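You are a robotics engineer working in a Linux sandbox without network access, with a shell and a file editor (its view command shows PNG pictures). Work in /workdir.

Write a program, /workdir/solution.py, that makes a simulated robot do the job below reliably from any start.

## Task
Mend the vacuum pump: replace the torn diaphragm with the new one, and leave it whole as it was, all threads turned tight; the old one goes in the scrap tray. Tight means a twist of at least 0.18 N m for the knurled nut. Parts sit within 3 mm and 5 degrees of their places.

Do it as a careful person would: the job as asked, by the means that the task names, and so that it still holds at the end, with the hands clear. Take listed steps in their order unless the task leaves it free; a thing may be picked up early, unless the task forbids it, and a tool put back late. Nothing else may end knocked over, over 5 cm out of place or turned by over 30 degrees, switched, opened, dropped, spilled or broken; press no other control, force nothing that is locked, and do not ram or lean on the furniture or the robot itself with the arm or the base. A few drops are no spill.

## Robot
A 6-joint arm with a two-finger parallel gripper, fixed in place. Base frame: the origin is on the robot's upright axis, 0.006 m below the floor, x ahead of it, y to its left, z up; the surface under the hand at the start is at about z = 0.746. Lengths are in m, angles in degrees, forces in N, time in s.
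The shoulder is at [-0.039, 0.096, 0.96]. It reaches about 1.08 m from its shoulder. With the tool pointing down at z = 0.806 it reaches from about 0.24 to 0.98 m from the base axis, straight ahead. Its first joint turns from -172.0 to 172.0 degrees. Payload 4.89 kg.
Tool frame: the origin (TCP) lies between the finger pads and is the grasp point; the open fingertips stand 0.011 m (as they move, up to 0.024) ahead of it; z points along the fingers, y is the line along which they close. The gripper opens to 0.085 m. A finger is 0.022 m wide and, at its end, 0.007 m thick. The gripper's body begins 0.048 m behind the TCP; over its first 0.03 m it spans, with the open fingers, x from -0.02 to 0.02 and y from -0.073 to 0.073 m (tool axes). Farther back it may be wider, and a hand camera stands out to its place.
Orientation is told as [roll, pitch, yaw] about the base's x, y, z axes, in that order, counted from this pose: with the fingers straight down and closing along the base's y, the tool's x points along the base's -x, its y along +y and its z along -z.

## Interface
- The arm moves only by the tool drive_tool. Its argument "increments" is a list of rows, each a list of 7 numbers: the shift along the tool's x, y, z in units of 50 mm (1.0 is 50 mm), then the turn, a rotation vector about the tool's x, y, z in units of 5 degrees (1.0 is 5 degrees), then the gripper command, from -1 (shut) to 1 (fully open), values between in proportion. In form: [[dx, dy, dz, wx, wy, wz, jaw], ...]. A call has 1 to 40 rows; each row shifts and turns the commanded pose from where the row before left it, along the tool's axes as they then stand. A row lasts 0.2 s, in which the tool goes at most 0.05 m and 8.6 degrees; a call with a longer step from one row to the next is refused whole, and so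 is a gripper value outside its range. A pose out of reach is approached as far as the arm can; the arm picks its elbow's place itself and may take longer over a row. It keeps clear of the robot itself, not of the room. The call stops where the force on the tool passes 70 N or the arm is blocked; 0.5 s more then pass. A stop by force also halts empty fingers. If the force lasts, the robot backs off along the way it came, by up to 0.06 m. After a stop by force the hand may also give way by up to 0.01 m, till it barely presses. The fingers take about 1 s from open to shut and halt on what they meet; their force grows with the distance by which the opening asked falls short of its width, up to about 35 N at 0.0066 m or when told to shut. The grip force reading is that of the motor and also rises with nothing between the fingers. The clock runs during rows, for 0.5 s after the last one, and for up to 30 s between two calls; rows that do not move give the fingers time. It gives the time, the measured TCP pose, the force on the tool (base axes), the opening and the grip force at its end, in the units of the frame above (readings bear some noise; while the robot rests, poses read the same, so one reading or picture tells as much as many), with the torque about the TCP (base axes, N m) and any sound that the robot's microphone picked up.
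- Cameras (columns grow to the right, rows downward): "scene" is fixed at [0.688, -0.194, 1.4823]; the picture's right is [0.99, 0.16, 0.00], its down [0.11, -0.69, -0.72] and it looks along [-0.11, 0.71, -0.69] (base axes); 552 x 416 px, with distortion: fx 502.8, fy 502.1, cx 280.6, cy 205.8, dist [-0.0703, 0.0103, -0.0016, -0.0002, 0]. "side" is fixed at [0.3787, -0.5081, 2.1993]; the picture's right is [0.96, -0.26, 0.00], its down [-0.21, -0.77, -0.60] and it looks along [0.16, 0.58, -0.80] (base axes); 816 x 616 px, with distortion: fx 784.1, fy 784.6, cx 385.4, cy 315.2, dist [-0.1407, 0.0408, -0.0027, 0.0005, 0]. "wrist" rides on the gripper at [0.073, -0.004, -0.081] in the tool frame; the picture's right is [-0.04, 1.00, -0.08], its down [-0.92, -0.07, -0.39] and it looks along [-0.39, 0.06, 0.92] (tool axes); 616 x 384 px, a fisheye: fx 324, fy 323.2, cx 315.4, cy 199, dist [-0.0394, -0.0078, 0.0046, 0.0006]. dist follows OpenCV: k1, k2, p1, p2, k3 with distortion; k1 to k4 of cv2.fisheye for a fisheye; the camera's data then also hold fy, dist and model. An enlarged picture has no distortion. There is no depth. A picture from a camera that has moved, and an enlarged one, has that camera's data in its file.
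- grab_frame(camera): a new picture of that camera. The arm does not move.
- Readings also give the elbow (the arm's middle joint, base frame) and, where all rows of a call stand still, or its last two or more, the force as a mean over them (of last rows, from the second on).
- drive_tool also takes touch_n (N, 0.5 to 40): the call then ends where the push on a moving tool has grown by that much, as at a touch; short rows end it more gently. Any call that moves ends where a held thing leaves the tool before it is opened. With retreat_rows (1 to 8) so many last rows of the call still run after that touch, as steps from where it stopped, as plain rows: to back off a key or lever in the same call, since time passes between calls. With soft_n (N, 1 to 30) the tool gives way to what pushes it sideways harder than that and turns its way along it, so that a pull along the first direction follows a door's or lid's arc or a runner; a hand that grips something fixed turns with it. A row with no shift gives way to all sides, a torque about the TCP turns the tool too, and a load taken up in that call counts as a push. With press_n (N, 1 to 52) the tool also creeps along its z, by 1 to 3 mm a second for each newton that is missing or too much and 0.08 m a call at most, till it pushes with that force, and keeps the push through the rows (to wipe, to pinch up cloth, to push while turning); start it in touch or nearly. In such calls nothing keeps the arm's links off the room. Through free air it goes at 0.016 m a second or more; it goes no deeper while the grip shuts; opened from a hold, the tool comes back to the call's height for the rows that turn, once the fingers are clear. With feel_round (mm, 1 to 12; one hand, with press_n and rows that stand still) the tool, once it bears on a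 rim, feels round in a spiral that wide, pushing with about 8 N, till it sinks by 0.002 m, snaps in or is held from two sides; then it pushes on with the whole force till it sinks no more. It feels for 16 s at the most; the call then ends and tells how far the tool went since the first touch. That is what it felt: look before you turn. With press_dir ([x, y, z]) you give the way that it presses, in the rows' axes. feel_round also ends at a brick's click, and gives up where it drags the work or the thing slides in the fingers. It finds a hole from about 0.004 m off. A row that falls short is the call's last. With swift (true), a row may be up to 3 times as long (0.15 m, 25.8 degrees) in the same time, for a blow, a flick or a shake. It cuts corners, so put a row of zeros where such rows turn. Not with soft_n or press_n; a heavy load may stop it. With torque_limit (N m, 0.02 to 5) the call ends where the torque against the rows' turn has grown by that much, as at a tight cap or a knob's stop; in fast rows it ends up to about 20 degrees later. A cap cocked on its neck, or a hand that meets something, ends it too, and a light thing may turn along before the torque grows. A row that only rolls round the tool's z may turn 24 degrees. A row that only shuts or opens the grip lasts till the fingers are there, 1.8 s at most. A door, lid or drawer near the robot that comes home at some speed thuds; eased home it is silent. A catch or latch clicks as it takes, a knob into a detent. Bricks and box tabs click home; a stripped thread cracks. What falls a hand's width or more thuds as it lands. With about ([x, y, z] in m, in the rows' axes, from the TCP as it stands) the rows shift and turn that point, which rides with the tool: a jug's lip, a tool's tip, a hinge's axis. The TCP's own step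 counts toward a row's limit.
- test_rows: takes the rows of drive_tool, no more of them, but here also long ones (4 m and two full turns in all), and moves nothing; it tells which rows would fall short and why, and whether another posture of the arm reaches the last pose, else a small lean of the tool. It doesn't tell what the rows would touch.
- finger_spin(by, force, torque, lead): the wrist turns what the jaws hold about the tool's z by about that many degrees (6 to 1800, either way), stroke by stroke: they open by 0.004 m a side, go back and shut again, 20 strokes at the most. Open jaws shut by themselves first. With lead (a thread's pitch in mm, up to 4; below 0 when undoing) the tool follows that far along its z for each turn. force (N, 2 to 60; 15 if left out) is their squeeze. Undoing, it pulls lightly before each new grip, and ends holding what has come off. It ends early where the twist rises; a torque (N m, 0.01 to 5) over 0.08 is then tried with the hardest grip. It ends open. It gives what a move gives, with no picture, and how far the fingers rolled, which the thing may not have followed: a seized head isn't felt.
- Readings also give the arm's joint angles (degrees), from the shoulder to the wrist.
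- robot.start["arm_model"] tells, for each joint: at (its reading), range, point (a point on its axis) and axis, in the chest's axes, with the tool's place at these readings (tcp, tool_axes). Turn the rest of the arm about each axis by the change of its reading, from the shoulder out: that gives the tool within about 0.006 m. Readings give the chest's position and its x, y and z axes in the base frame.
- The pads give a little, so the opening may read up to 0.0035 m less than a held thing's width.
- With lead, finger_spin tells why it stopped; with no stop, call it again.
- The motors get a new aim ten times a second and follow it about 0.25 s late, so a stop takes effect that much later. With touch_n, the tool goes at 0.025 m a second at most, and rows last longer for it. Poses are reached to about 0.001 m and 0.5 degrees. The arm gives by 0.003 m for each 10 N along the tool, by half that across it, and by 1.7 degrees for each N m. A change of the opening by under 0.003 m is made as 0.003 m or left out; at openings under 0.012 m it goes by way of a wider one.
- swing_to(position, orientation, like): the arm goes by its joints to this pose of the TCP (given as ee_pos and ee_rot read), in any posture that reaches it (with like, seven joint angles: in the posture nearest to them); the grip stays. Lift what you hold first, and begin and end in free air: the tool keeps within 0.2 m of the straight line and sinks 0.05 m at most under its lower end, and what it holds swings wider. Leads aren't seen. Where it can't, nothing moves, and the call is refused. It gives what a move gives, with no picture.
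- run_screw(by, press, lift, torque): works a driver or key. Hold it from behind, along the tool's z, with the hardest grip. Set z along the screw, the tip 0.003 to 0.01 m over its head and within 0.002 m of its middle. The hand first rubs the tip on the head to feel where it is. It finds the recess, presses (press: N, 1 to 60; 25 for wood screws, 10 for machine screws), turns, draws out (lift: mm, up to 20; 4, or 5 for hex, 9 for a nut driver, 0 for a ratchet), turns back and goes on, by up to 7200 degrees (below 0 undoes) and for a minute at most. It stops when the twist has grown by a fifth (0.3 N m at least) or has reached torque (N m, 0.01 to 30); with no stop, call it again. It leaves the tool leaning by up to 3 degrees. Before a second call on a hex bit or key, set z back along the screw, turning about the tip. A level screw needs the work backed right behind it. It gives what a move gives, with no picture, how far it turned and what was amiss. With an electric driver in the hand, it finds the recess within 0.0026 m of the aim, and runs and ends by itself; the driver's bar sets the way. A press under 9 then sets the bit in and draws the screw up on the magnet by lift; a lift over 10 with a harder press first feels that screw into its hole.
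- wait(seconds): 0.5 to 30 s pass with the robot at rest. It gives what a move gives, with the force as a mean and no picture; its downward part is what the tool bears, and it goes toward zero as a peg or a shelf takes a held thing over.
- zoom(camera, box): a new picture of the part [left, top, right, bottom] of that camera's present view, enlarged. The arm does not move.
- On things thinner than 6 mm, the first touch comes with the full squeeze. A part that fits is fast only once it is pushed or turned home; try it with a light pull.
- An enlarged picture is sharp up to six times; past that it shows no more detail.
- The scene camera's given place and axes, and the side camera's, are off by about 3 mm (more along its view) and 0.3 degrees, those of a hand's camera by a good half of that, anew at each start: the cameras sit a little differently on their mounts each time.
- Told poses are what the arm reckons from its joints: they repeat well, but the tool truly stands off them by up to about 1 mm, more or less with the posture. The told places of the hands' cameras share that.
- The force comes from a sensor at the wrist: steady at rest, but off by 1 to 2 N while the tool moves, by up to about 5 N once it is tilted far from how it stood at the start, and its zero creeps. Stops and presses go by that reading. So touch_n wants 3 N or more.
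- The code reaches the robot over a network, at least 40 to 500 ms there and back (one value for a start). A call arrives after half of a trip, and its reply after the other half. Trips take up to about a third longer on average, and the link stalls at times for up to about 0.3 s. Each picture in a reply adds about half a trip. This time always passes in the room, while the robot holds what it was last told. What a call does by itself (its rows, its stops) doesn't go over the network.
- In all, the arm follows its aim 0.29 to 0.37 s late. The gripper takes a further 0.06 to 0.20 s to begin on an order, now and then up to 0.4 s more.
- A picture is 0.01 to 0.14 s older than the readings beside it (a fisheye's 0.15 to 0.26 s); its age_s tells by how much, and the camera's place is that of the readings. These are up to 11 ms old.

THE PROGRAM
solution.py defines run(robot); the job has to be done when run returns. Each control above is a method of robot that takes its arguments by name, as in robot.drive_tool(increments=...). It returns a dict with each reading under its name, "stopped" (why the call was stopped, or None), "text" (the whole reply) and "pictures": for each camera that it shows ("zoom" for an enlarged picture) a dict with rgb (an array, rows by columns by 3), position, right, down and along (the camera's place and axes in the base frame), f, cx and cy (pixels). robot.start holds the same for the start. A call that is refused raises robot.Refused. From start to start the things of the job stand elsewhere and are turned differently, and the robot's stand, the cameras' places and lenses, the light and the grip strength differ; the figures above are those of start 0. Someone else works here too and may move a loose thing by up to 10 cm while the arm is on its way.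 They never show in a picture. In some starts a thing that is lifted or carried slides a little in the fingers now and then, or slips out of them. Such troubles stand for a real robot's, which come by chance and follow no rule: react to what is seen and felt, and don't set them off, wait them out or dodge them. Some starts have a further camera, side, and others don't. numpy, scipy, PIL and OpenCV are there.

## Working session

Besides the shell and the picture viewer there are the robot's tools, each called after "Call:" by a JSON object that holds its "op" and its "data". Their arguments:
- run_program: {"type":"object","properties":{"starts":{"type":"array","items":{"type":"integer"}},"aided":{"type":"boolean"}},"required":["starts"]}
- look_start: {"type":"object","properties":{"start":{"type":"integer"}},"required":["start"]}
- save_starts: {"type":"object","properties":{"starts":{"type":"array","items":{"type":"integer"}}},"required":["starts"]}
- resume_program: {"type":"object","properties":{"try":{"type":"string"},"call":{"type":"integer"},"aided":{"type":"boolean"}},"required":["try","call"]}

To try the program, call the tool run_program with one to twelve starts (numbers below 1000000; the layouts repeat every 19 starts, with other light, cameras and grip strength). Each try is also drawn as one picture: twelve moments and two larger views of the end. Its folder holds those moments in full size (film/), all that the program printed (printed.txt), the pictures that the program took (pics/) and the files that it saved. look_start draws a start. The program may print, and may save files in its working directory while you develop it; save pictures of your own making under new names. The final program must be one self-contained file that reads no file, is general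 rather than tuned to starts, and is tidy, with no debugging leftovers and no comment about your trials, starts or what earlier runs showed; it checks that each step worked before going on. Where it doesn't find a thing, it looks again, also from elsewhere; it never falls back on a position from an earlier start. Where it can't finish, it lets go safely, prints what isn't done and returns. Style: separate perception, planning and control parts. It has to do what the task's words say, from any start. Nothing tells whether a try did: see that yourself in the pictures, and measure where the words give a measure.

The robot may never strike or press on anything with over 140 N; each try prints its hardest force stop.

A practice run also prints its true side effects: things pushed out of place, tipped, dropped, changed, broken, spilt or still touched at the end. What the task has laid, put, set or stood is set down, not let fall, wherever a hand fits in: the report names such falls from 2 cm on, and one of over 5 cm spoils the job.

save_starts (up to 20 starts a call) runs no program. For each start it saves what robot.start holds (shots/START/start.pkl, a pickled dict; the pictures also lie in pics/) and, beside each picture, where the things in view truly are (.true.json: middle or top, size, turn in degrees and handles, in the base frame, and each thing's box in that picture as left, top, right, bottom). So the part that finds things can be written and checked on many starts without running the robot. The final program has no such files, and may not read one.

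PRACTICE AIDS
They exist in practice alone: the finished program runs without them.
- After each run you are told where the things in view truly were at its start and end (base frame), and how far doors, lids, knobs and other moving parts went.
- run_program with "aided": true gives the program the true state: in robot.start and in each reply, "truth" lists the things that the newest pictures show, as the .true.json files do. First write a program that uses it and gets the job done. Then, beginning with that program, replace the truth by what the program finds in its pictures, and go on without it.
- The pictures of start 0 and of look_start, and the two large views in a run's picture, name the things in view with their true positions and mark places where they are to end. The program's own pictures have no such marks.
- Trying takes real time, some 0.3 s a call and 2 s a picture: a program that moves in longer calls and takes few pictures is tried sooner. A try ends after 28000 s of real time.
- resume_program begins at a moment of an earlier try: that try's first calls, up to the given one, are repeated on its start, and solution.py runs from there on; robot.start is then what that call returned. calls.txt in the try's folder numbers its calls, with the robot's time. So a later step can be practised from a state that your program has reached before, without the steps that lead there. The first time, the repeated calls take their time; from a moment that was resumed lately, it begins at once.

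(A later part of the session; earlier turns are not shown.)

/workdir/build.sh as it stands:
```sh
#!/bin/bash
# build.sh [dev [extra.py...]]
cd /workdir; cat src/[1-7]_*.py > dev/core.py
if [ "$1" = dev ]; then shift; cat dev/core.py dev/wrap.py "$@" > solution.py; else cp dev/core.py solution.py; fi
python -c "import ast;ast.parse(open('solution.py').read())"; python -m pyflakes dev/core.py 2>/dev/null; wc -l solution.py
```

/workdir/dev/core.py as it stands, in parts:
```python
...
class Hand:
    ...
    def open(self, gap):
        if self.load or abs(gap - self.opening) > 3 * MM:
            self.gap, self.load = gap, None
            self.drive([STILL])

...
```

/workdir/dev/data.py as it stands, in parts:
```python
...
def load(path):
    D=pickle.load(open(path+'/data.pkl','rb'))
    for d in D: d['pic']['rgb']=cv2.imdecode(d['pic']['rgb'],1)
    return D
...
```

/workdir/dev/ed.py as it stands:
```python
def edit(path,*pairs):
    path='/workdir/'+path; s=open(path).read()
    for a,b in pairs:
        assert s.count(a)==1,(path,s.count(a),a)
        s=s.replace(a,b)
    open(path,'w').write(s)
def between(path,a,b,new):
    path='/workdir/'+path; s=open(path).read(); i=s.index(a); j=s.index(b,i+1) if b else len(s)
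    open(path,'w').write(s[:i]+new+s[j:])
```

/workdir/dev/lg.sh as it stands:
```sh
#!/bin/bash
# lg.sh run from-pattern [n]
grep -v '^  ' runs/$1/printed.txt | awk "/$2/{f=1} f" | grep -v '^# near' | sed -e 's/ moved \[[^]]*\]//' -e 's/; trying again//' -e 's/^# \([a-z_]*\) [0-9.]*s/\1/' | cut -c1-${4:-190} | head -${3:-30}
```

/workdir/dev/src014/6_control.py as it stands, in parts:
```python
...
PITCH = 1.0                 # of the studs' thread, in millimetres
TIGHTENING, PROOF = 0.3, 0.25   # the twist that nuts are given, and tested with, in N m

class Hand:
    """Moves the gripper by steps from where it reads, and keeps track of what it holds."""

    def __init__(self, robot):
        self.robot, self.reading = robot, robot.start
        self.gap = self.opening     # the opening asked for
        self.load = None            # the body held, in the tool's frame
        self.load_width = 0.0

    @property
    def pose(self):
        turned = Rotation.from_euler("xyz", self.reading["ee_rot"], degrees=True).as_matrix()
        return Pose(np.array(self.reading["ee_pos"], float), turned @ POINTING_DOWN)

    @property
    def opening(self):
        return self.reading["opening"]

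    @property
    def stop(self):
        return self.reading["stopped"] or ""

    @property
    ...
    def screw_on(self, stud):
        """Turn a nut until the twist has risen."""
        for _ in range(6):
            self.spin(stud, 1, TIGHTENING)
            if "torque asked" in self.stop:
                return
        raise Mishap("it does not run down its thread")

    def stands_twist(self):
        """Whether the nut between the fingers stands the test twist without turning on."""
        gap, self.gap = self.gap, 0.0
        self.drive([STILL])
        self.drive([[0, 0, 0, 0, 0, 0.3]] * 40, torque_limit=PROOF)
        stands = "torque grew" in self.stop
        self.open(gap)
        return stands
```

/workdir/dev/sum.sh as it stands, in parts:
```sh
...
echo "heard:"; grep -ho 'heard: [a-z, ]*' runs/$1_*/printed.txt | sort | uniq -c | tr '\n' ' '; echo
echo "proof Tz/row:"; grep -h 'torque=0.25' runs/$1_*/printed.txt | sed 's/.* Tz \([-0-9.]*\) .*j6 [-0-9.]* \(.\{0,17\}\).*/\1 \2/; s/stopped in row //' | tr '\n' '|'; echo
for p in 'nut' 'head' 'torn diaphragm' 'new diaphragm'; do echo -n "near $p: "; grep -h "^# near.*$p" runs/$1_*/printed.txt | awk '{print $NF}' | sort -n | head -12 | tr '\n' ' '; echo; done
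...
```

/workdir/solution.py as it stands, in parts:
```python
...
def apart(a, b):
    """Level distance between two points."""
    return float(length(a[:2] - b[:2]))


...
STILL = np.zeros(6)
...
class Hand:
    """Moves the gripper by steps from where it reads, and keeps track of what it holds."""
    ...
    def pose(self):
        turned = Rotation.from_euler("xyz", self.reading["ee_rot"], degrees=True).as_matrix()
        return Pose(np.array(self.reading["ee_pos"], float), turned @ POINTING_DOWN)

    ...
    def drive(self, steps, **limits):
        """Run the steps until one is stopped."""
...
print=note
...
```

```bash
cd /workdir && grep -h 'finger.*by=1800' runs/015_*/printed.txt | sed 's/.*j6 [-0-9.]* //' | sed 's/[0-9]\+ degrees/N deg/; s/[0-9]\+ strokes/K strokes/' | cut -c1-200 | sort | uniq -c | sort -rn | head -30; grep -h -B2 -A1 'torque=0.25' runs/015_start10[12]/printed.txt | cut -c1-175
```

```text
     17 fingers rolled: 900.0 ; strokes: 6
     10 fingers rolled: 1070.0 ; strokes: 7
      6 fingers rolled: 1080.0 ; strokes: 7
      5 fingers rolled: 1060.0 ; strokes: 7
      2 fingers rolled: 860.0 ; strokes: 7 ; stopped: the twist at the wrist rose to the torque asked for
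      2 fingers rolled: 470.0 ; strokes: 5 ; stopped: the twist at the wrist rose to the torque asked for
      2 fingers rolled: 240.0 ; strokes: 4 ; stopped: the twist at the wrist rose to the torque asked for
      2 fingers rolled: 116.0 ; strokes: 3 ; stopped: the twist at the wrist rose to the torque asked for
      1 fingers rolled: 910.0 ; strokes: 6
      1 fingers rolled: 9.0 ; strokes: 2 ; stopped: the twist at the wrist rose to the torque asked for
      1 fingers rolled: 857.0 ; strokes: 7 ; stopped: the twist at the wrist rose to the torque asked for
      1 fingers rolled: 844.0 ; strokes: 7 ; stopped: the twist at the wrist rose to the torque asked for
      1 fingers rolled: 780.0 ; strokes: 7 ; stopped: the twist at the wrist rose to the torque asked for
      1 fingers rolled: 78.0 ; strokes: 3 ; stopped: the twist at the wrist rose to the torque asked for
      1 fingers rolled: 779.0 ; strokes: 7 ; stopped: the twist at the wrist rose to the torque asked for
      1 fingers rolled: 597.0 ; strokes: 6 ; stopped: the twist at the wrist rose to the torque asked for
      1 fingers rolled: 423.0 ; strokes: 5 ; stopped: the twist at the wrist rose to the torque asked for
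      1 fingers rolled: 410.0 ; strokes: 5 ; stopped: the twist at the wrist rose to the torque asked for
      1 fingers rolled: 384.0 ; strokes: 5 ; stopped: the twist at the wrist rose to the torque asked for
      1 fingers rolled: 317.0 ; strokes: 4 ; stopped: the twist at the wrist rose to the torque asked for
      1 fingers rolled: 304.0 ; strokes: 4 ; stopped: the twist at the wrist rose to the torque asked for
      1 fingers rolled: 210.0 ; strokes: 4 ; stopped: the twist at the wrist rose to the torque asked for
      1 fingers rolled: 141.0 ; strokes: 3 ; stopped: the twist at the wrist rose to the torque asked for
      1 fingers rolled: 140.0 ; strokes: 3 ; stopped: the twist at the wrist rose to the torque asked for
      1 fingers rolled: 1050.0 ; strokes: 7
      1 fingers rolled: 1030.0 ; strokes: 7
      1 fingers rolled: 1020.0 ; strokes: 7
      1 fingers rolled: 1.0 ; strokes: 2 ; stopped: the twist at the wrist rose to the torque asked for
  312 drive_ 8 touch_=6.0 t 1234.6 0.1604 0.5342 0.8526 R -0.4 0.2 74.8 F -0.9 -0.5 0.3 Tz 0.03 op 0.0393 0.0 j6 -9.5 
  313 drive_ 1 t 1236.0 0.1602 0.5343 0.8527 R -0.4 0.2 75.1 F -1.5 -0.3 0.6 Tz 0.15 op 0.0231 42.7 j6 -9.8 
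  314 drive_ 40 torque=0.25 t 1240.2 0.1603 0.5344 0.8527 R -0.2 0.2 62.7 F -0.4 -0.7 0.3 Tz 0.1 op 0.0229 42.9 j6 2.5 stopped in row 10: the torque grew by the amount asked; 
  315 drive_ 1 t 1241.5 0.1603 0.5344 0.8527 R -0.2 0.2 62.7 F -0.3 -0.7 0.3 Tz 0.03 op 0.0395 0.1 j6 2.5 
--
  329 drive_ 8 touch_=6.0 t 1262.9 0.0937 0.5323 0.8516 R 0.1 0.0 75.1 F 0.1 -0.9 0.8 Tz 0.02 op 0.0395 0.1 j6 -3.4 
  330 drive_ 1 t 1264.3 0.0938 0.5323 0.8517 R 0.1 0.0 75.2 F 0.3 -1.6 2.0 Tz 0.07 op 0.0237 43.2 j6 -3.5 
  331 drive_ 40 torque=0.25 t 1265.3 0.0938 0.5323 0.8517 R 0.0 0.0 74.7 F 0.3 -0.8 0.4 Tz 0.04 op 0.0237 42.4 j6 -2.9 stopped in row 3: the torque grew by the amount asked; t
  332 drive_ 1 t 1266.5 0.0938 0.5323 0.8517 R 0.0 0.0 74.7 F 0.0 -0.2 0.4 Tz 0.01 op 0.0393 0.0 j6 -2.9 
--
  435 drive_ 3 t 1636.0 0.5836 -0.213 0.8467 R 0.3 -0.2 -15.1 F 0.3 0.7 -0.3 Tz -0.01 op 0.0411 0.1 j6 -20.9 
  436 drive_ 1 t 1637.3 0.5835 -0.2136 0.8469 R 0.2 -0.2 -15.0 F -1.5 -2.3 -0.4 Tz 0.05 op 0.0252 35.1 j6 -21.0 
  437 drive_ 40 torque=0.25 t 1638.7 0.5835 -0.2136 0.8468 R 0.1 -0.2 -17.9 F -0.5 -0.4 -0.2 Tz -0.09 op 0.0252 34.7 j6 -18.1 stopped in row 3: the torque grew by the amount a
  438 drive_ 1 t 1640.0 0.5835 -0.2136 0.8469 R 0.1 -0.2 -17.9 F 0.0 0.3 -0.5 Tz -0.01 op 0.0411 0.1 j6 -18.1 
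--
  455 drive_ 3 t 1665.7 0.5885 -0.1431 0.8474 R 0.1 0.0 -14.9 F -0.1 0.6 -0.4 Tz -0.01 op 0.0411 0.0 j6 -14.5 
  456 drive_ 1 t 1667.0 0.5886 -0.1429 0.8474 R 0.1 0.0 -14.9 F 0.8 1.8 -0.4 Tz 0.04 op 0.0255 34.4 j6 -14.5 
  457 drive_ 40 torque=0.25 t 1672.3 0.5887 -0.143 0.8474 R 0.0 0.0 -41.5 F -0.5 -0.1 -0.2 Tz -0.24 op 0.024 34.9 j6 12.2 stopped in row 20: the torque grew by the amount aske
  458 drive_ 1 t 1673.6 0.5887 -0.143 0.8474 R 0.0 0.0 -40.9 F -0.1 -0.4 -0.5 Tz 0.01 op 0.0408 0.0 j6 11.7 
```

```bash
cd /workdir && cp -r src dev/src015 && cat > dev/x_twist.py <<'E'

def run(robot):
    h=Hand(robot); zero=h.reading['torque'][2]
    def yaw():
        T=[t for t in h.reading.get('truth') or [] if 'nut' in t['name']]
        t=min(T,key=lambda t:apart(np.array(t['centre']),h.pose.position),default=None)
        return t and t.get('turn',t.get('yaw'))
    robot.grab_frame(camera='wrist')
    h.gap=0.0; h.drive([STILL]); out=['zero',zero,'shut',h.reading['torque'][2],yaw()]
    for d,n in ((1,30),(-1,24)):
        out.append('\n dir %d'%d)
        for i in range(n):
            h.drive([[0,0,0,0,0,0.4*d],STILL,STILL])
            out.append('%.0f:%.2f/%s'%(h.reading['ee_rot'][2],h.reading['torque'][2],yaw())+('CRACK' if 'crack' in h.reading['text'] else ''))
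    print(*out)
E
cat src/[1-7]_*.py dev/x_twist.py > solution.py; sed -n '329p' runs/015_start101/calls.txt | cut -c1-200;  sed -n '455p' runs/015_start102/calls.txt | cut -c1-200; for r in runs/015_*; do grep -h 'torque=0.25' $r/printed.txt | head -1 | sed 's/.* op [0-9.]* \([0-9.]*\) .*/\1/'; done | tr '\n' ' '
```

```text
329 1262.9 s drive_tool
455 1665.7 s drive_tool
39.0 42.9 34.7 34.4 42.3 44.5 36.7 39.4 39.9 37.2 36.1 35.6 
```

Call:
{"op": "resume_program", "data": {"try": "015_start101", "call": 329, "aided": true}}

```text
start 101: the program ran to its end; ended at 1333 s after 56 calls; force stops 0; side effects: pump nut0 is still touched; picture: runs/016_start101/film.png
truly, at the start (base frame, m): new diaphragm middle [0.261, 0.363, 0.751], turned 49.0 degrees; pump head middle [0.135, 0.529, 0.808], turned -4.0 degrees; knurled nut middle [0.094, 0.532, 0.83], turned -4.0 degrees; knurled nut middle [0.16, 0.535, 0.831], turned -114.0 degrees; scrap tray top [0.327, 0.52, 0.745], turned 165.0 degrees; scrap tray middle [0.327, 0.52, 0.753], turned 165.0 degrees; yellow banana plug middle [0.436, 0.462, 0.747], turned 176.0 degrees; red banana plug middle [0.457, 0.36, 0.747], turned 156.0 degrees; brown banana plug middle [0.442, 0.534, 0.747], turned 176.0 degrees; blue banana plug middle [0.499, 0.451, 0.747], turned -142.0 degrees; white banana plug middle [0.429, 0.597, 0.747], turned -151.0 degrees
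truly, at the end (base frame, m): new diaphragm middle [0.126, 0.529, 0.799], turned 19.0 degrees; pump head middle [0.135, 0.529, 0.808], turned -4.0 degrees; knurled nut middle [0.094, 0.532, 0.83], turned -95.0 degrees; knurled nut middle [0.16, 0.535, 0.83], turned -137.0 degrees; torn diaphragm middle [0.328, 0.52, 0.755], turned 11.0 degrees; scrap tray top [0.327, 0.52, 0.745], turned 165.0 degrees; scrap tray middle [0.327, 0.52, 0.753], turned 165.0 degrees; pump leaflet middle [0.051, 0.832, 0.869], turned -9.0 degrees; white banana plug middle [0.429, 0.597, 0.747], turned -151.0 degrees; brown banana plug middle [0.442, 0.534, 0.747], turned 176.0 degrees; yellow banana plug middle [0.436, 0.462, 0.747], turned 176.0 degrees; red banana plug middle [0.457, 0.36, 0.747], turned 156.0 degrees; blue banana plug middle [0.499, 0.451, 0.747], turned -142.0 degrees
zero 0.02 shut 0.06 -119.0 
 dir 1 74:0.22/-121.0 71:0.23/-123.0 69:0.33/-125.0 67:0.24/-127.0 66:0.23/-128.0 63:0.32/-128.0 62:0.25/-129.0 59:0.30/-130.0 57:0.24/-130.0 56:0.25/-131.0 53:0.15/-131.0 51:0.24/-132.0 49:0.25/-132.0 47:0.22/-132.0 45:0.22/-132.0 43:0.20/-132.0 41:0.11/-132.0 39:0.07/-132.0 37:0.05/-132.0 35:-0.02/-132.0 33:-0.03/-132.0 31:-0.03/-132.0 29:-0.05/-132.0 27:0.08/-132.0 25:0.22/-132.0 24:0.35/-133.0 22:0.35/-134.0 20:0.44/-135.0 17:0.39/-136.0 16:0.42/-137.0 
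 dir -1 17:0.18/-137.0 19:0.04/-137.0 20:-0.08/-137.0 22:-0.17/-136.0 24:-0.14/-134.0 26:-0.15/-132.0 29:-0.12/-129.0 31:-0.08/-128.0 33:-0.13/-126.0 34:-0.02/-124.0 36:-0.03/-122.0 39:-0.06/-120.0 41:0.00/-118.0 43:-0.01/-116.0 45:-0.01/-114.0 47:-0.10/-112.0 49:-0.12/-110.0 50:0.00/-108.0 53:-0.03/-106.0 55:-0.11/-104.0 57:-0.07/-102.0 59:-0.03/-99.0 61:0.00/-97.0 63:-0.03/-95.0
```

```bash
cd /workdir && cat dev/proof.py; python - <<'E'
import pickle,glob,numpy as np
for run in sorted(glob.glob('runs/01[34]_*')):
    rec=pickle.load(open(run+'/rec.pkl','rb'))
    def yaw(o):
        T=[t for t in o.get('truth') or [] if 'nut' in t['name']]
        t=min(T,key=lambda t:np.hypot(*(np.array(t['centre'])-o['ee_pos'])[:2]),default=None)
        return t and int(t.get('turn',t.get('yaw')))
    for i,(n,k,o) in enumerate(rec):
        if 'torque_limit' in k:
            print(run[5:],' | '.join('%.0f T%.2f n%s'%(q['ee_rot'][2],q['torque'][2],yaw(q)) for _,_,q in rec[i-2:i+2]))
print(rec[i][2]['text'] if 0 else [o['text'] for n,k,o in pickle.load(open('runs/015_start102/rec.pkl','rb')) if 'torque_limit' in k][-1])
E
```

```text
import pickle,sys,numpy as np
for s in sys.argv[1:]:
    rec=pickle.load(open(s+'/rec.pkl','rb'))
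    def nut(o):
        T=[t for t in o['truth'] if 'nut' in t['name']]
        return min(T,key=lambda t:np.linalg.norm(np.array(t['centre'])[:2]-o['ee_pos'][:2])) if T else None
    for i,(n,k,o) in enumerate(rec):
        if n=='finger_spin' and k['by']>0 and o['stopped']:
            t=nut(o); print(s[-7:],i,'spin',t and (t['centre'][2],t['yaw']),o['text'].split('fingers rolled')[1][:200].replace('\n',' ') if s.endswith('t1') else '')
        if 'torque_limit' in k:
            a,b,c=[nut(rec[i+j][2]) for j in (-1,0,1)]
            print(s[-7:],i,'  proof',[t and (t['centre'][2],t['yaw']) for t in (a,b,c)],'roll',round(rec[i-1][2]['ee_rot'][2]-o['ee_rot'][2],1),'Tz',o['torque'][2],'op',rec[i-1][2]['opening'],o['opening'])
013_start1 -0 T-0.01 n-72 | 0 T-0.07 n-72 | -3 T-0.28 n-71 | -3 T-0.01 n-71
013_start1 0 T-0.01 n-67 | 0 T-0.03 n-67 | -2 T-0.21 n-69 | -2 T-0.01 n-68
013_start10 -0 T0.02 n101 | -0 T0.01 n101 | -11 T-0.22 n101 | -11 T0.00 n101
013_start10 0 T0.01 n78 | 0 T0.02 n78 | -1 T-0.06 n76 | -1 T0.00 n76
013_start12 -15 T0.04 n154 | -15 T0.09 n154 | -15 T-0.07 n154 | -15 T0.03 n154
013_start12 -15 T0.03 n-152 | -15 T0.03 n-152 | -16 T-0.24 n-152 | -15 T0.02 n-151
013_start16 -90 T0.00 n-77 | -90 T-0.05 n-77 | -99 T-0.38 n-77 | -98 T-0.01 n-76
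013_start16 -90 T0.01 n89 | -90 T0.09 n89 | -91 T-0.27 n89 | -90 T0.01 n89
013_start17 75 T0.01 n-93 | 75 T0.02 n-93 | 64 T-0.25 n-93 | 65 T0.01 n-93
013_start17 75 T0.04 n-62 | 75 T0.09 n-62 | 74 T-0.20 n-62 | 75 T0.03 n-62
013_start3 -0 T0.01 n71 | 0 T0.13 n71 | -1 T-0.10 n69 | -0 T0.02 n69
013_start3 0 T0.01 n178 | 0 T0.02 n178 | -1 T-0.19 n176 | -0 T0.01 n177
013_start5 -15 T0.00 n-104 | -15 T0.02 n-104 | -37 T-0.31 n-105 | -37 T0.00 n-104
013_start5 -15 T0.01 n64 | -15 T0.07 n64 | -15 T-0.07 n63 | -15 T0.00 n63
013_start7 -15 T-0.01 n-65 | -15 T0.02 n-65 | -16 T-0.20 n-65 | -15 T0.00 n-65
013_start7 -15 T0.00 n130 | -15 T-0.01 n130 | -28 T-0.25 n129 | -28 T0.00 n130
013_start8 0 T-0.03 n-59 | 0 T-0.03 n-59 | 0 T-0.05 n-60 | 0 T-0.03 n-60
013_start8 0 T0.00 n104 | 0 T-0.06 n104 | -9 T-0.18 n104 | -8 T-0.02 n104
014_start18 -15 T0.02 n-130 | -15 T-0.02 n-130 | -17 T-0.20 n-131 | -17 T0.02 n-130
014_start18 -15 T0.01 n-86 | -15 T-0.05 n-86 | -18 T-0.26 n-86 | -18 T0.01 n-86
014_start2 0 T0.00 n1 | 0 T0.01 n1 | -22 T-0.09 n1 | -21 T0.01 n1
014_start2 -0 T0.03 n59 | -0 T-0.02 n59 | -8 T-0.19 n59 | -8 T0.03 n59
014_start24 -15 T0.03 n-165 | -15 T0.09 n-165 | -18 T0.05 n-169 | -18 T0.01 n-169
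014_start24 -15 T0.02 n-56 | -15 T-0.09 n-56 | -34 T-0.26 n-56 | -33 T0.02 n-56
clock: 1672.3
ee_pos: [0.5887, -0.143, 0.8474]
ee_rot: [0.0, 0.0, -41.5]
force: [-0.5, -0.1, -0.2]
torque: [0.02, -0.05, -0.24]
opening: 0.024
grip_force: 34.9
joint angles: [-29.3, 20.2, 0.0, 113.3, 133.5, 90.0, 12.2]
elbow: [0.1912, -0.066, 1.3591]
joints allow a turn about the tool's z of: [160.0, -180.0]
chest position: [-0.0001, -0.0001, 0.9601]
chest axes: [[1.0, 0.0, 0.0], [0.0, 1.0, 0.0], [0.0, 0.0, 1.0]]
stopped in row 20: the torque grew by the amount asked; the commanded pose is now the measured one
```

Call:
{"op": "resume_program", "data": {"try": "015_start102", "call": 458, "aided": true}}

```text
start 102: the program ran to its end; ended at 1747 s after 56 calls; force stops 0; side effects: pump nut0 is still touched; picture: runs/017_start102/film.png
truly, at the start (base frame, m): new diaphragm middle [0.8, -0.454, 0.741], turned 134.0 degrees; pump head middle [0.58, -0.185, 0.801], turned -101.0 degrees; knurled nut middle [0.588, -0.143, 0.825], turned -101.0 degrees; knurled nut middle [0.584, -0.213, 0.825], turned -101.0 degrees; scrap tray top [0.58, -0.339, 0.735], turned -113.0 degrees
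truly, at the end (base frame, m): pump head middle [0.581, -0.185, 0.801], turned -101.0 degrees; knurled nut middle [0.588, -0.143, 0.825], turned -31.0 degrees; knurled nut middle [0.584, -0.213, 0.825], turned -74.0 degrees; torn diaphragm middle [0.58, -0.339, 0.745], turned -101.0 degrees; scrap tray top [0.58, -0.339, 0.735], turned -113.0 degrees; scrap tray middle [0.58, -0.339, 0.743], turned -113.0 degrees; pump leaflet middle [0.859, -0.145, 0.858], turned -107.0 degrees; yellow banana plug middle [0.494, -0.454, 0.737], turned 49.0 degrees; white banana plug middle [0.623, -0.469, 0.737], turned 52.0 degrees; red banana plug middle [0.44, -0.446, 0.737], turned 64.0 degrees; blue banana plug middle [0.514, -0.498, 0.737], turned 79.0 degrees; brown banana plug middle [0.579, -0.526, 0.737], turned 89.0 degrees
zero 0.01 shut -0.05 -19.0 
 dir 1 -43:0.15/-20.0 -44:0.21/-21.0 -46:0.26/-23.0 -48:0.40/-25.0 -50:0.23/-26.0 -52:0.33/-28.0 -54:0.33/-30.0 -56:0.38/-31.0 -58:0.33/-33.0 -60:0.43/-35.0 -62:0.42/-35.0 -64:0.43/-36.0 -66:0.33/-36.0 -68:0.34/-36.0 -70:0.39/-37.0 -72:0.22/-37.0 -74:0.22/-37.0 -76:0.21/-37.0 -79:0.23/-38.0 -80:0.22/-38.0 -82:0.22/-38.0 -84:0.13/-38.0 -86:0.11/-38.0 -88:0.12/-38.0 -91:0.14/-38.0 -93:0.04/-38.0 -95:-0.03/-38.0 -97:-0.01/-38.0 -99:-0.04/-38.0 -101:-0.11/-38.0 
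 dir -1 -100:-0.35/-37.0 -97:-0.21/-37.0 -95:-0.24/-36.0 -93:-0.26/-36.0 -91:-0.33/-35.0 -90:-0.22/-35.0 -87:-0.20/-34.0 -86:-0.30/-34.0 -83:-0.29/-33.0 -81:-0.23/-33.0 -79:-0.14/-33.0 -77:-0.17/-32.0 -75:-0.20/-32.0 -73:-0.18/-32.0 -71:-0.15/-32.0 -69:-0.02/-32.0 -67:0.00/-32.0 -65:-0.01/-32.0 -63:0.04/-32.0 -61:0.05/-32.0 -58:0.08/-32.0 -57:0.09/-32.0 -55:-0.10/-31.0 -53:-0.11/-31.0
```

```bash
cd /workdir && cat > dev/x_twist.py <<'E'

import pickle
def run(robot):
    h=Hand(robot); zero=h.reading['torque'][2]; D=[]; gap=h.gap
    def rec(tag):
        T=[t for t in h.reading.get('truth') or [] if 'nut' in t['name']]
        t=min(T,key=lambda t:apart(np.array(t['centre']),h.pose.position),default=None)
        D.append((tag,h.reading['clock'],h.reading['ee_rot'][2],h.reading['torque'][2]-zero,t.get('turn',t.get('yaw')),h.opening,h.reading['force'],h.reading['torque'],'heard' in h.reading['text'] and h.reading['text'][-60:],t))
    def roll(d): n=int(abs(d)/8)+1; h.drive([[0,0,0,0,0,d/5/n]]*n+[STILL]*3)
    robot.grab_frame(camera='wrist')
    h.gap=0.0; h.drive([STILL]); rec('shut')
    for i in range(20): roll(-5); rec('back')
    for i in range(20): roll(4); rec('fwd')
    for i in range(30): roll(1.5); rec('fwd')
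    for k in range(5):
        h.open(gap); rec('open'); roll(-10 if k else -20); h.gap=0.0; h.drive([STILL]); rec('shut')
        for i in range(8): roll(2); rec('fwd')
        h.reading=robot.wait(seconds=5); rec('wait')
    h.open(gap); rec('open')
    pickle.dump(D,open('tw.pkl','wb'))
    print([d[8] for d in D if d[8]],D[-1][-1])
E
cat src/[1-7]_*.py dev/x_twist.py > solution.py
cat > dev/tw.py <<'E'
import pickle,sys
D=pickle.load(open('runs/%s/tw.pkl'%sys.argv[1],'rb')); last=None
for d in D:
    if d[0]!=last: print('\n'+d[0],end=' ') if d[0] in('back','open') or last=='back' else print(d[0],end=' ')
    last=d[0]; print('%.0f:%.2f/%d'%(d[2],d[3],d[4]),end=' ')
E
```

```text
(no output)
```

Call:
{"op": "resume_program", "data": {"try": "015_start101", "call": 329, "aided": true}}

```text
start 101: the program ran to its end; ended at 1480 s after 133 calls; force stops 0; side effects: none; picture: runs/018_start101/film.png
truly, at the start (base frame, m): new diaphragm middle [0.261, 0.363, 0.751], turned 49.0 degrees; pump head middle [0.135, 0.529, 0.808], turned -4.0 degrees; knurled nut middle [0.094, 0.532, 0.83], turned -4.0 degrees; knurled nut middle [0.16, 0.535, 0.831], turned -114.0 degrees; scrap tray top [0.327, 0.52, 0.745], turned 165.0 degrees; scrap tray middle [0.327, 0.52, 0.753], turned 165.0 degrees; yellow banana plug middle [0.436, 0.462, 0.747], turned 176.0 degrees; red banana plug middle [0.457, 0.36, 0.747], turned 156.0 degrees; brown banana plug middle [0.442, 0.534, 0.747], turned 176.0 degrees; blue banana plug middle [0.499, 0.451, 0.747], turned -142.0 degrees; white banana plug middle [0.429, 0.597, 0.747], turned -151.0 degrees
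truly, at the end (base frame, m): pump head middle [0.135, 0.529, 0.808], turned -4.0 degrees; knurled nut middle [0.094, 0.532, 0.83], turned -159.0 degrees; knurled nut middle [0.16, 0.535, 0.83], turned -137.0 degrees; torn diaphragm middle [0.328, 0.52, 0.755], turned 11.0 degrees; scrap tray top [0.327, 0.52, 0.745], turned 165.0 degrees; scrap tray middle [0.327, 0.52, 0.753], turned 165.0 degrees; pump leaflet middle [0.051, 0.832, 0.869], turned -9.0 degrees; white banana plug middle [0.429, 0.597, 0.747], turned -151.0 degrees; brown banana plug middle [0.442, 0.534, 0.747], turned 176.0 degrees; yellow banana plug middle [0.436, 0.462, 0.747], turned 176.0 degrees; red banana plug middle [0.457, 0.36, 0.747], turned 156.0 degrees; blue banana plug middle [0.499, 0.451, 0.747], turned -142.0 degrees
[] {'name': 'knurled nut', 'centre': [0.094, 0.532, 0.83], 'size': [0.024, 0.024, 0.021], 'yaw': -159.0, 'tilt': 0, 'foot_top_z': [0.82, 0.841]}
```

```bash
cd /workdir && python dev/tw.py 018_start101
```

```text
shut 75:0.06/-119 
back 80:0.10/-119 84:-0.15/-118 90:-0.14/-113 95:-0.03/-108 100:-0.02/-103 105:-0.03/-98 110:0.00/-93 115:-0.01/-88 120:-0.02/-83 125:-0.02/-78 130:-0.02/-73 135:-0.02/-68 140:0.00/-63 145:-0.01/-58 150:0.01/-53 155:-0.01/-48 160:0.00/-43 165:-0.02/-38 170:-0.01/-33 175:0.01/-28 
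fwd 171:0.00/-32 167:-0.01/-36 163:0.02/-40 159:0.03/-44 155:0.01/-48 151:0.01/-52 147:0.01/-56 143:0.01/-60 139:0.01/-64 135:0.02/-68 131:0.01/-72 127:0.02/-76 123:0.01/-79 119:0.03/-84 115:0.02/-88 111:0.02/-92 107:0.04/-95 103:-0.03/-100 99:0.06/-104 95:0.05/-107 94:0.13/-109 92:0.11/-110 91:0.08/-111 89:0.17/-113 87:0.20/-114 86:0.15/-115 85:0.22/-117 83:0.18/-118 82:0.12/-119 80:0.27/-121 79:0.21/-122 77:0.17/-123 76:0.17/-125 74:0.31/-126 73:0.19/-128 72:0.33/-129 70:0.28/-130 68:0.40/-131 67:0.32/-133 65:0.33/-134 64:0.34/-135 62:0.37/-136 61:0.29/-138 59:0.30/-139 58:0.33/-141 57:0.25/-142 55:0.37/-143 54:0.36/-145 52:0.28/-146 51:0.41/-147 
open 50:0.02/-147 shut 70:-0.01/-147 fwd 68:0.00/-147 66:-0.09/-147 64:-0.08/-147 62:-0.07/-147 60:-0.15/-147 58:-0.07/-147 56:0.05/-147 54:0.26/-147 wait 54:0.05/-147 
open 54:0.01/-147 shut 64:-0.12/-147 fwd 62:-0.12/-147 60:-0.14/-147 58:-0.02/-147 56:0.11/-147 54:0.25/-147 52:0.33/-148 50:0.46/-149 49:0.41/-150 wait 48:0.20/-151 
open 48:-0.02/-151 shut 58:-0.13/-151 fwd 56:-0.19/-151 54:0.02/-151 52:0.21/-151 50:0.27/-151 48:0.45/-151 46:0.37/-152 44:0.27/-153 42:0.29/-153 wait 42:0.17/-153 
open 42:0.00/-153 shut 51:-0.11/-153 fwd 50:-0.01/-153 48:0.21/-154 47:0.35/-154 45:0.45/-154 42:0.47/-155 40:0.39/-155 38:0.41/-156 36:0.35/-156 wait 36:0.20/-156 
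open 36:0.01/-156 shut 46:0.10/-156 fwd 44:0.30/-157 43:0.28/-157 41:0.35/-158 38:0.37/-158 36:0.39/-158 34:0.29/-159 32:0.30/-159 30:0.35/-159 wait 30:0.20/-159 
open 30:-0.01/-159 
```

```bash
cd /workdir && python - <<'E'
import sys; sys.path.insert(0,'dev')
from ed import *
between('dev/x_twist.py',"    for i in range(20): roll(-5)","    pickle.dump",'''    for i in range(28): roll(-2.5); rec('back')
    h.open(gap); rec('open'); h.gap=0.0; h.drive([STILL]); rec('shut')
    for i in range(28): roll(2.5); rec('fwd')
    for i in range(3): roll(-30); rec('back')
    h.open(gap); rec('open'); roll(90)
    for tq in (0.3,0.3,0.35,0.4,0.45,0.5,0.55,0.6,0.7,0.8,1.0):
        h.reading=robot.finger_spin(by=360,lead=1.0,force=25,torque=tq); rec('spin%s'%tq); print(tq,D[-1][4],h.reading['text'].split('fingers rolled')[1].replace('\\n',' ')[:150])
''')
E
cat src/[1-7]_*.py dev/x_twist.py > solution.py; grep -m1 -B2 finger runs/015_start102/printed.txt | cut -c1-120; grep -m1 -B2 finger runs/015_start105/printed.txt | cut -c1-120
```

```text
  27 drive_ 10 touch_=10.0 t 56.7 0.589 -0.1429 0.8767 R -0.1 -0.1 -14.7 F -0.3 0.5 0.0 Tz 0.01 op 0.0411 0.0 j6 -14.6 
  28 drive_ 8 touch_=6.0 t 59.0 0.5889 -0.1428 0.8459 R -0.1 -0.1 -15.2 F -1.0 0.6 -0.1 Tz 0.0 op 0.0411 0.1 j6 -14.1 
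  29 finger 0 by=-1800 lead=-1.0 force=25 torque=1.0 t 128.0 0.5885 -0.1428 0.8488 R 0.1 0.0 124.6 F -0.3 0.8 0.2 Tz 0.0
  37 drive_ 3 t 77.8 0.5757 0.0828 0.8562 R 0.3 0.2 -0.3 F 0.2 1.0 0.1 Tz 0.01 op 0.0389 0.0 j6 -5.6 
  38 drive_ 3 t 79.3 0.5764 0.0823 0.8562 R -0.1 -0.2 -0.3 F 0.2 0.5 -0.4 Tz 0.02 op 0.0389 0.0 j6 -5.5 
  39 finger 0 by=-1800 lead=-1.0 force=25 torque=1.0 t 147.3 0.5761 0.083 0.8588 R -0.1 0.0 149.6 F 0.3 0.2 -0.6 Tz 0.02
```

Call:
{"op": "resume_program", "data": {"try": "015_start102", "call": 28, "aided": true}}

```text
start 102: the program ran to its end; ended at 432 s after 76 calls; force stops 0; side effects: none; picture: runs/019_start102/film.png
truly, at the start (base frame, m): new diaphragm middle [0.8, -0.454, 0.741], turned 134.0 degrees; pump head middle [0.58, -0.185, 0.801], turned -101.0 degrees; knurled nut middle [0.588, -0.143, 0.825], turned -101.0 degrees; knurled nut middle [0.584, -0.213, 0.825], turned -101.0 degrees; scrap tray top [0.58, -0.339, 0.735], turned -113.0 degrees
truly, at the end (base frame, m): new diaphragm middle [0.8, -0.454, 0.741], turned 134.0 degrees; pump head middle [0.58, -0.185, 0.801], turned -101.0 degrees; knurled nut middle [0.588, -0.143, 0.825], turned -144.0 degrees; knurled nut middle [0.584, -0.213, 0.825], turned -101.0 degrees; scrap tray top [0.58, -0.339, 0.735], turned -113.0 degrees; scrap tray middle [0.58, -0.339, 0.743], turned -113.0 degrees; pump leaflet middle [0.859, -0.145, 0.858], turned -107.0 degrees; yellow banana plug middle [0.494, -0.454, 0.737], turned 49.0 degrees; white banana plug middle [0.623, -0.469, 0.737], turned 52.0 degrees; red banana plug middle [0.44, -0.446, 0.737], turned 64.0 degrees; blue banana plug middle [0.514, -0.498, 0.737], turned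 79.0 degrees; brown banana plug middle [0.579, -0.526, 0.737], turned 89.0 degrees
0.3 -120.0 : 135.0 strokes: 3 stopped: the twist at the wrist rose to the torque asked for
0.3 -124.0 : 0.0 strokes: 2 stopped: the twist at the wrist rose to the torque asked for
0.35 -128.0 : 0.0 strokes: 2 stopped: the twist at the wrist rose to the torque asked for
0.4 -129.0 : 0.0 strokes: 2 stopped: the twist at the wrist rose to the torque asked for
0.45 -130.0 : 0.0 strokes: 2 stopped: the twist at the wrist rose to the torque asked for
0.5 -134.0 : 301.0 strokes: 4 stopped: the twist at the wrist rose to the torque asked for
0.55 -136.0 : 238.0 strokes: 4 stopped: the twist at the wrist rose to the torque asked for
0.6 -138.0 : 212.0 strokes: 4 stopped: it turns too hard, or the strokes slip, at about 0.58 N m
0.7 -140.0 : 360.0 strokes: 4
0.8 -143.0 : 319.0 strokes: 5 stopped: it turns too hard, or the strokes slip, at about 0.58 N m
1.0 -144.0 : 239.0 strokes: 4 stopped: it turns too hard, or the strokes slip, at about 0.56 N m
[] {'name': 'knurled nut', 'centre': [0.588, -0.143, 0.825], 'size': [0.026, 0.026, 0.023], 'yaw': -144.0, 'tilt': 0, 'foot_top_z': [0.814, 0.836]}
```

Call:
{"op": "resume_program", "data": {"try": "015_start105", "call": 38, "aided": true}}

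```text
start 105: the program ran to its end; ended at 436 s after 76 calls; force stops 0; side effects: none; picture: runs/020_start105/film.png
truly, at the start (base frame, m): new diaphragm middle [0.33, 0.028, 0.758], turned 38.0 degrees; pump head middle [0.584, 0.044, 0.813], turned -78.0 degrees; knurled nut middle [0.576, 0.083, 0.835], turned -78.0 degrees; knurled nut middle [0.597, 0.021, 0.836], turned -94.0 degrees; scrap tray top [0.634, -0.098, 0.752], turned 21.0 degrees; red banana plug middle [0.532, -0.248, 0.754], turned 74.0 degrees; yellow banana plug middle [0.596, -0.229, 0.754], turned 92.0 degrees; scrap tray middle [0.634, -0.098, 0.76], turned 21.0 degrees; brown banana plug middle [0.668, -0.235, 0.754], turned 84.0 degrees
truly, at the end (base frame, m): new diaphragm middle [0.33, 0.028, 0.758], turned 38.0 degrees; pump head middle [0.584, 0.044, 0.813], turned -78.0 degrees; knurled nut middle [0.576, 0.083, 0.835], turned -128.0 degrees; knurled nut middle [0.597, 0.021, 0.836], turned -94.0 degrees; scrap tray top [0.634, -0.098, 0.752], turned 21.0 degrees; scrap tray middle [0.634, -0.098, 0.76], turned 21.0 degrees; pump leaflet middle [0.864, 0.108, 0.871], turned -90.0 degrees; yellow banana plug middle [0.596, -0.229, 0.754], turned 92.0 degrees; brown banana plug middle [0.668, -0.235, 0.754], turned 84.0 degrees; red banana plug middle [0.532, -0.248, 0.754], turned 74.0 degrees; blue banana plug middle [0.644, -0.325, 0.754], turned 88.0 degrees; white banana plug middle [0.734, -0.315, 0.754], turned 155.0 degrees
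0.3 -99.0 : 121.0 strokes: 3 stopped: the twist at the wrist rose to the torque asked for
0.3 -104.0 : 1.0 strokes: 2 stopped: the twist at the wrist rose to the torque asked for
0.35 -109.0 : 1.0 strokes: 2 stopped: the twist at the wrist rose to the torque asked for
0.4 -111.0 : 1.0 strokes: 2 stopped: the twist at the wrist rose to the torque asked for
0.45 -112.0 : 0.0 strokes: 2 stopped: the twist at the wrist rose to the torque asked for
0.5 -114.0 : 46.0 strokes: 2 stopped: the twist at the wrist rose to the torque asked for
0.55 -117.0 : 291.0 strokes: 4 stopped: the twist at the wrist rose to the torque asked for
0.6 -121.0 : 360.0 strokes: 3
0.7 -124.0 : 360.0 strokes: 3
0.8 -126.0 : 360.0 strokes: 3
1.0 -128.0 : 360.0 strokes: 3
[] {'name': 'knurled nut', 'centre': [0.576, 0.083, 0.835], 'size': [0.024, 0.024, 0.021], 'yaw': -128.0, 'tilt': 0, 'foot_top_z': [0.825, 0.846]}
```

```bash
cd /workdir && python dev/tw.py 019_start102;  python dev/tw.py 020_start105
```

```text
shut -15:-0.03/-101 
back -13:-0.06/-98 -10:-0.04/-96 -8:-0.01/-93 -5:0.00/-91 -2:-0.01/-88 -0:-0.01/-86 2:-0.01/-83 5:-0.03/-80 7:-0.01/-78 10:-0.02/-76 12:0.02/-73 15:0.01/-71 17:-0.01/-68 20:-0.01/-65 22:-0.01/-63 25:0.00/-61 27:0.00/-58 30:-0.02/-56 32:-0.01/-53 35:-0.02/-51 37:-0.02/-48 40:-0.02/-45 42:-0.01/-43 45:0.03/-40 48:-0.01/-38 50:-0.02/-35 53:0.01/-33 55:-0.01/-30 
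open 55:0.00/-30 shut 55:0.00/-30 fwd 52:0.01/-33 50:0.00/-35 48:0.02/-38 45:0.03/-40 43:0.00/-43 40:0.04/-45 37:0.02/-48 35:0.03/-50 33:0.03/-53 30:0.01/-55 28:0.03/-58 25:0.02/-60 22:0.01/-63 20:0.00/-65 17:-0.01/-68 15:0.01/-70 13:0.00/-73 10:0.00/-75 8:0.05/-78 5:0.02/-80 2:0.03/-83 -0:0.03/-85 -2:0.02/-88 -5:0.05/-90 -8:0.04/-93 -10:0.05/-95 -12:0.06/-97 -15:0.09/-100 
back 15:0.03/-70 45:-0.01/-40 75:0.02/-10 
open 75:0.00/-10 spin0.3 -96:0.02/-120 -101:0.00/-124 spin0.35 -105:0.02/-128 spin0.4 -108:0.00/-129 spin0.45 -111:0.04/-130 spin0.5 -24:0.00/-134 spin0.55 -26:0.01/-136 spin0.6 -82:0.00/-138 spin0.7 -81:0.00/-140 spin0.8 -80:0.00/-143 spin1.0 -179:0.00/-144 shut -0:-0.06/-78 
back 2:-0.08/-75 5:-0.06/-73 7:-0.03/-70 10:-0.04/-68 12:-0.04/-65 15:-0.03/-62 18:-0.02/-60 20:-0.03/-57 22:-0.03/-55 25:-0.03/-52 27:-0.04/-49 30:-0.03/-45 32:-0.04/-37 35:-0.03/-34 37:-0.04/-32 40:-0.04/-30 42:-0.03/-27 45:-0.03/-24 47:-0.03/-22 50:-0.04/-19 53:-0.03/-16 55:-0.04/-14 57:-0.04/-12 60:-0.05/-9 63:-0.03/-6 65:-0.03/-4 67:-0.04/-1 70:-0.02/1 
open 70:0.00/2 shut 70:-0.01/2 fwd 67:-0.01/-1 65:0.00/-3 62:-0.04/-5 60:0.01/-8 57:-0.01/-10 55:-0.02/-13 52:0.00/-15 50:0.00/-17 47:-0.01/-20 45:0.01/-23 42:-0.01/-25 40:0.01/-27 38:0.00/-30 35:0.02/-32 32:0.00/-35 30:0.01/-37 27:0.02/-40 25:0.01/-43 23:0.00/-45 20:0.03/-47 17:0.02/-50 15:0.01/-52 13:-0.01/-55 10:0.01/-57 8:0.01/-60 5:0.00/-62 3:0.01/-65 0:0.04/-67 
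back 30:0.00/-38 60:0.01/-7 90:0.01/22 
open 90:-0.01/22 spin0.3 -75:-0.02/-99 -81:-0.01/-104 spin0.35 -86:-0.01/-109 spin0.4 -90:-0.01/-111 spin0.45 -92:-0.01/-112 spin0.5 -94:0.01/-114 spin0.55 38:-0.02/-117 spin0.6 -142:-0.01/-121 spin0.7 -141:-0.02/-124 spin0.8 -141:-0.01/-126 spin1.0 -141:-0.02/-128 
```

```bash
cd /workdir && python - <<'E'
import sys; sys.path.insert(0,'dev')
from ed import *
edit('src/6_control.py',('TIGHTENING, PROOF = 0.3, 0.25   #','TIGHTENING, PROOF = 0.42, 0.25      #'),
('''            if "torque asked" in self.stop:''','''            if "torque asked" in self.stop or "too hard" in self.stop:'''),
('''    @property
    def stop(self):''','''    @property
    def twist(self):
        return self.reading["torque"][2]

    @property
    def stop(self):'''))
between('src/6_control.py','    def stands_twist(self):','','''    def stands_twist(self):
        """Turn on in small steps; tells whether the nut bears the test twist with the hand at rest."""
        gap, self.gap, slack = self.gap, 0.0, self.twist
        self.drive([STILL])
        for _ in range(35):
            self.drive([[0, 0, 0, 0, 0, 0.4], STILL, STILL])
            twist = self.twist - slack
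            if twist >= PROOF:
                break
        self.open(gap)
        return twist >= PROOF


''')
E
tail -c 200 dev/src015/6_control.py | od -c | tail -3; grep -h -B1 -A3 'fit_load.*sup 0.[0-6]' <(cat runs/015_*/printed.txt | grep -v '^  ') | cut -c1-170; for r in 104 105; do dev/lg.sh 015_start$r 'seating' 80 150 | grep -B2 -A1 -E 'lower short ([3-9]|[1-9][0-9])\.'; done; grep -h -A2 '^# near.*head.* 0.6' runs/015_*/printed.txt | grep inspect | cut -c1-150
```

```text
0000260                                   r   e   t   u   r   n       s
0000300   t   a   n   d   s  \n  \n  \n
0000310
# pick pump head  lean 0 yaw -90.0 room 62.8
# fit_load 0.3s sup 0.31 fits 27 shift [0.1, 0.6, 6.9] at [0.2, 1.0, 37.0] axis [-0.1, -0.2] 
# lower 0.0s short 2.9
# fit_load 0.0s sup 0.85 fits 1 shift [-0.3, -0.8, 3.3] at [-0.1, 0.2, 40.3] axis [-0.3, -0.1] 
# lower 0.0s short -0.7
--
# lower 0.0s short 5.5
# fit_load 0.4s sup 0.24 fits 19 shift [0.0, -0.1, 6.5] at [0.1, 0.1, 35.9] axis [-0.3, 0.1] 
# lower 0.0s short -1.2
# near 0.2s pump head 452.0 0.9
# inspect 0.4s pump head [0.5827, 0.0508, 0.8013] moved [0.2, -0.2, 0.6] home [0.2, -0.0, -0.7] tilt 0.1 
--
# pick pump head  lean 0 yaw -91.0 room 59.9
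# fit_load 0.3s sup 0.23 fits 27 shift [0.3, -0.7, 5.0] at [-0.0, -0.1, 34.4] axis [-0.1, 0.1] 
# lower 0.0s short -0.8
# near 0.3s pump head 381.0 0.89
# inspect 0.4s pump head [0.5128, -0.6579, 0.8016] moved [0.1, 0.1, -0.6] home [-0.1, 0.1, -1.4] tilt 0.1 
# pick pump head  lean 0 yaw 71.0 room 5.1
fit_load sup 0.8 fits 13 shift [-0.2, 0.4, -0.1] at [0.1, 0.2, 29.3] axis [-0.2, 0.0] 
lower short 5.5
fit_load sup 0.24 fits 19 shift [0.0, -0.1, 6.5] at [0.1, 0.1, 35.9] axis [-0.3, 0.1] 
# inspect 15.7s pump head [0.3601, 0.2895, 0.7405] moved [-0.7, -0.4, -0.1] home [252.1, -220.0, -55.4] tilt 0.0 
# inspect 16.8s pump head [0.3599, 0.2897, 0.7408] moved [-0.1, 0.2, 0.4] home [251.9, -219.8, -55.1] tilt 0.0 
# inspect 34.4s pump head [0.1267, 0.5297, 0.7956] moved [-0.2, 0.6, 0.6] home [0.0, 0.5, -0.3] tilt 0.0 
# inspect 10.1s pump head [0.4916, 0.2072, 0.7319] moved [-0.1, 0.1, 0.4] home [-89.3, -204.1, -60.6] tilt 0.0 
# inspect 11.2s pump head [0.4645, -0.2763, 0.732] moved [-0.2, 0.3, 0.3] home [117.9, -145.6, -56.1] tilt 0.1 
# inspect 10.5s pump head [0.3653, -0.4162, 0.7373] moved [-0.2, 0.2, 0.2] home [204.7, -174.7, -57.5] tilt 0.0 
```

```bash
cd /workdir && diff dev/src015/6_control.py src/6_control.py; ./build.sh dev; for r in runs/013_* runs/015_*; do grep -E '^# (pick|fit_load)' $r/printed.txt | awk '/pick/{p=$3" "$4} /fit_load/{print p, $9,$10,$11}'; done | tr -d '[],' | awk '{d=sqrt($3*$3+$5*$5); n[$2]++; if(d>2) s[$2]=s[$2]" "$3"/"$5} END{for(k in n) print k,n[k],s[k]}'; for r in runs/013_* runs/015_*; do awk '/=====/{if(n)printf "%d ",n; n=0} /finger.*by=1800/{n++}' $r/printed.txt; done; echo; cat runs/01[345]_*/printed.txt | grep -E 'op 0.02[2-6][0-9]* [2-5][0-9]' | sed 's/.* op [0-9.]* \([0-9]*\).*/\1/' | sort -n | uniq -c | tr '\n' ' '
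```

```text
10c10
< TIGHTENING, PROOF = 0.3, 0.25   # the twist that nuts are given, and tested with, in N m
---
> TIGHTENING, PROOF = 0.42, 0.25      # the twist that nuts are given, and tested with, in N m
31a32,35
>     def twist(self):
>         return self.reading["torque"][2]
> 
>     @property
154c158
<             if "torque asked" in self.stop:
---
>             if "torque asked" in self.stop or "too hard" in self.stop:
159,160c163,164
<         """Whether the nut between the fingers stands the test twist without turning on."""
<         gap, self.gap = self.gap, 0.0
---
>         """Turn on in small steps; tells whether the nut bears the test twist with the hand at rest."""
>         gap, self.gap, slack = self.gap, 0.0, self.twist
162,163c166,170
<         self.drive([[0, 0, 0, 0, 0, 0.3]] * 40, torque_limit=PROOF)
<         stands = "torque grew" in self.stop
---
>         for _ in range(35):
>             self.drive([[0, 0, 0, 0, 0, 0.4], STILL, STILL])
>             twist = self.twist - slack
>             if twist >= PROOF:
>                 break
165c172
<         return stands
---
>         return twist >= PROOF
1858 solution.py
0.4 4 
0.5 3 
-0.0 4 
0.6 1 
-0.1 5 
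nut 24 
1.2 1 
0.7 4 
-0.2 4 
-0.3 3  6.2/
-0.4 1 
-0.5 2 
-0.7 1 
-1.2 1 
0.0 6 
0.1 8  2.3/ 6.5/
head 14  -1.0/5.5 0.1/6.9 -0.3/3.3 0.0/6.5 0.3/5.0
diaphragm 12  -1.6/1.8
0.2 4 
0.3 7 
2 2 3 3 3 3 3 3 2 3 3 3 3 3 3 2 3 3 3 2 2 2 3 3 3 3 2 2 3 3 3 3 3 3 3 3 3 3 3 3 3 3 2 2 
     36 31      26 32     120 33     224 34     212 35     142 36      72 37     116 38     149 39      42 40     132 41      99 42     107 43      72 44      13 45 
```

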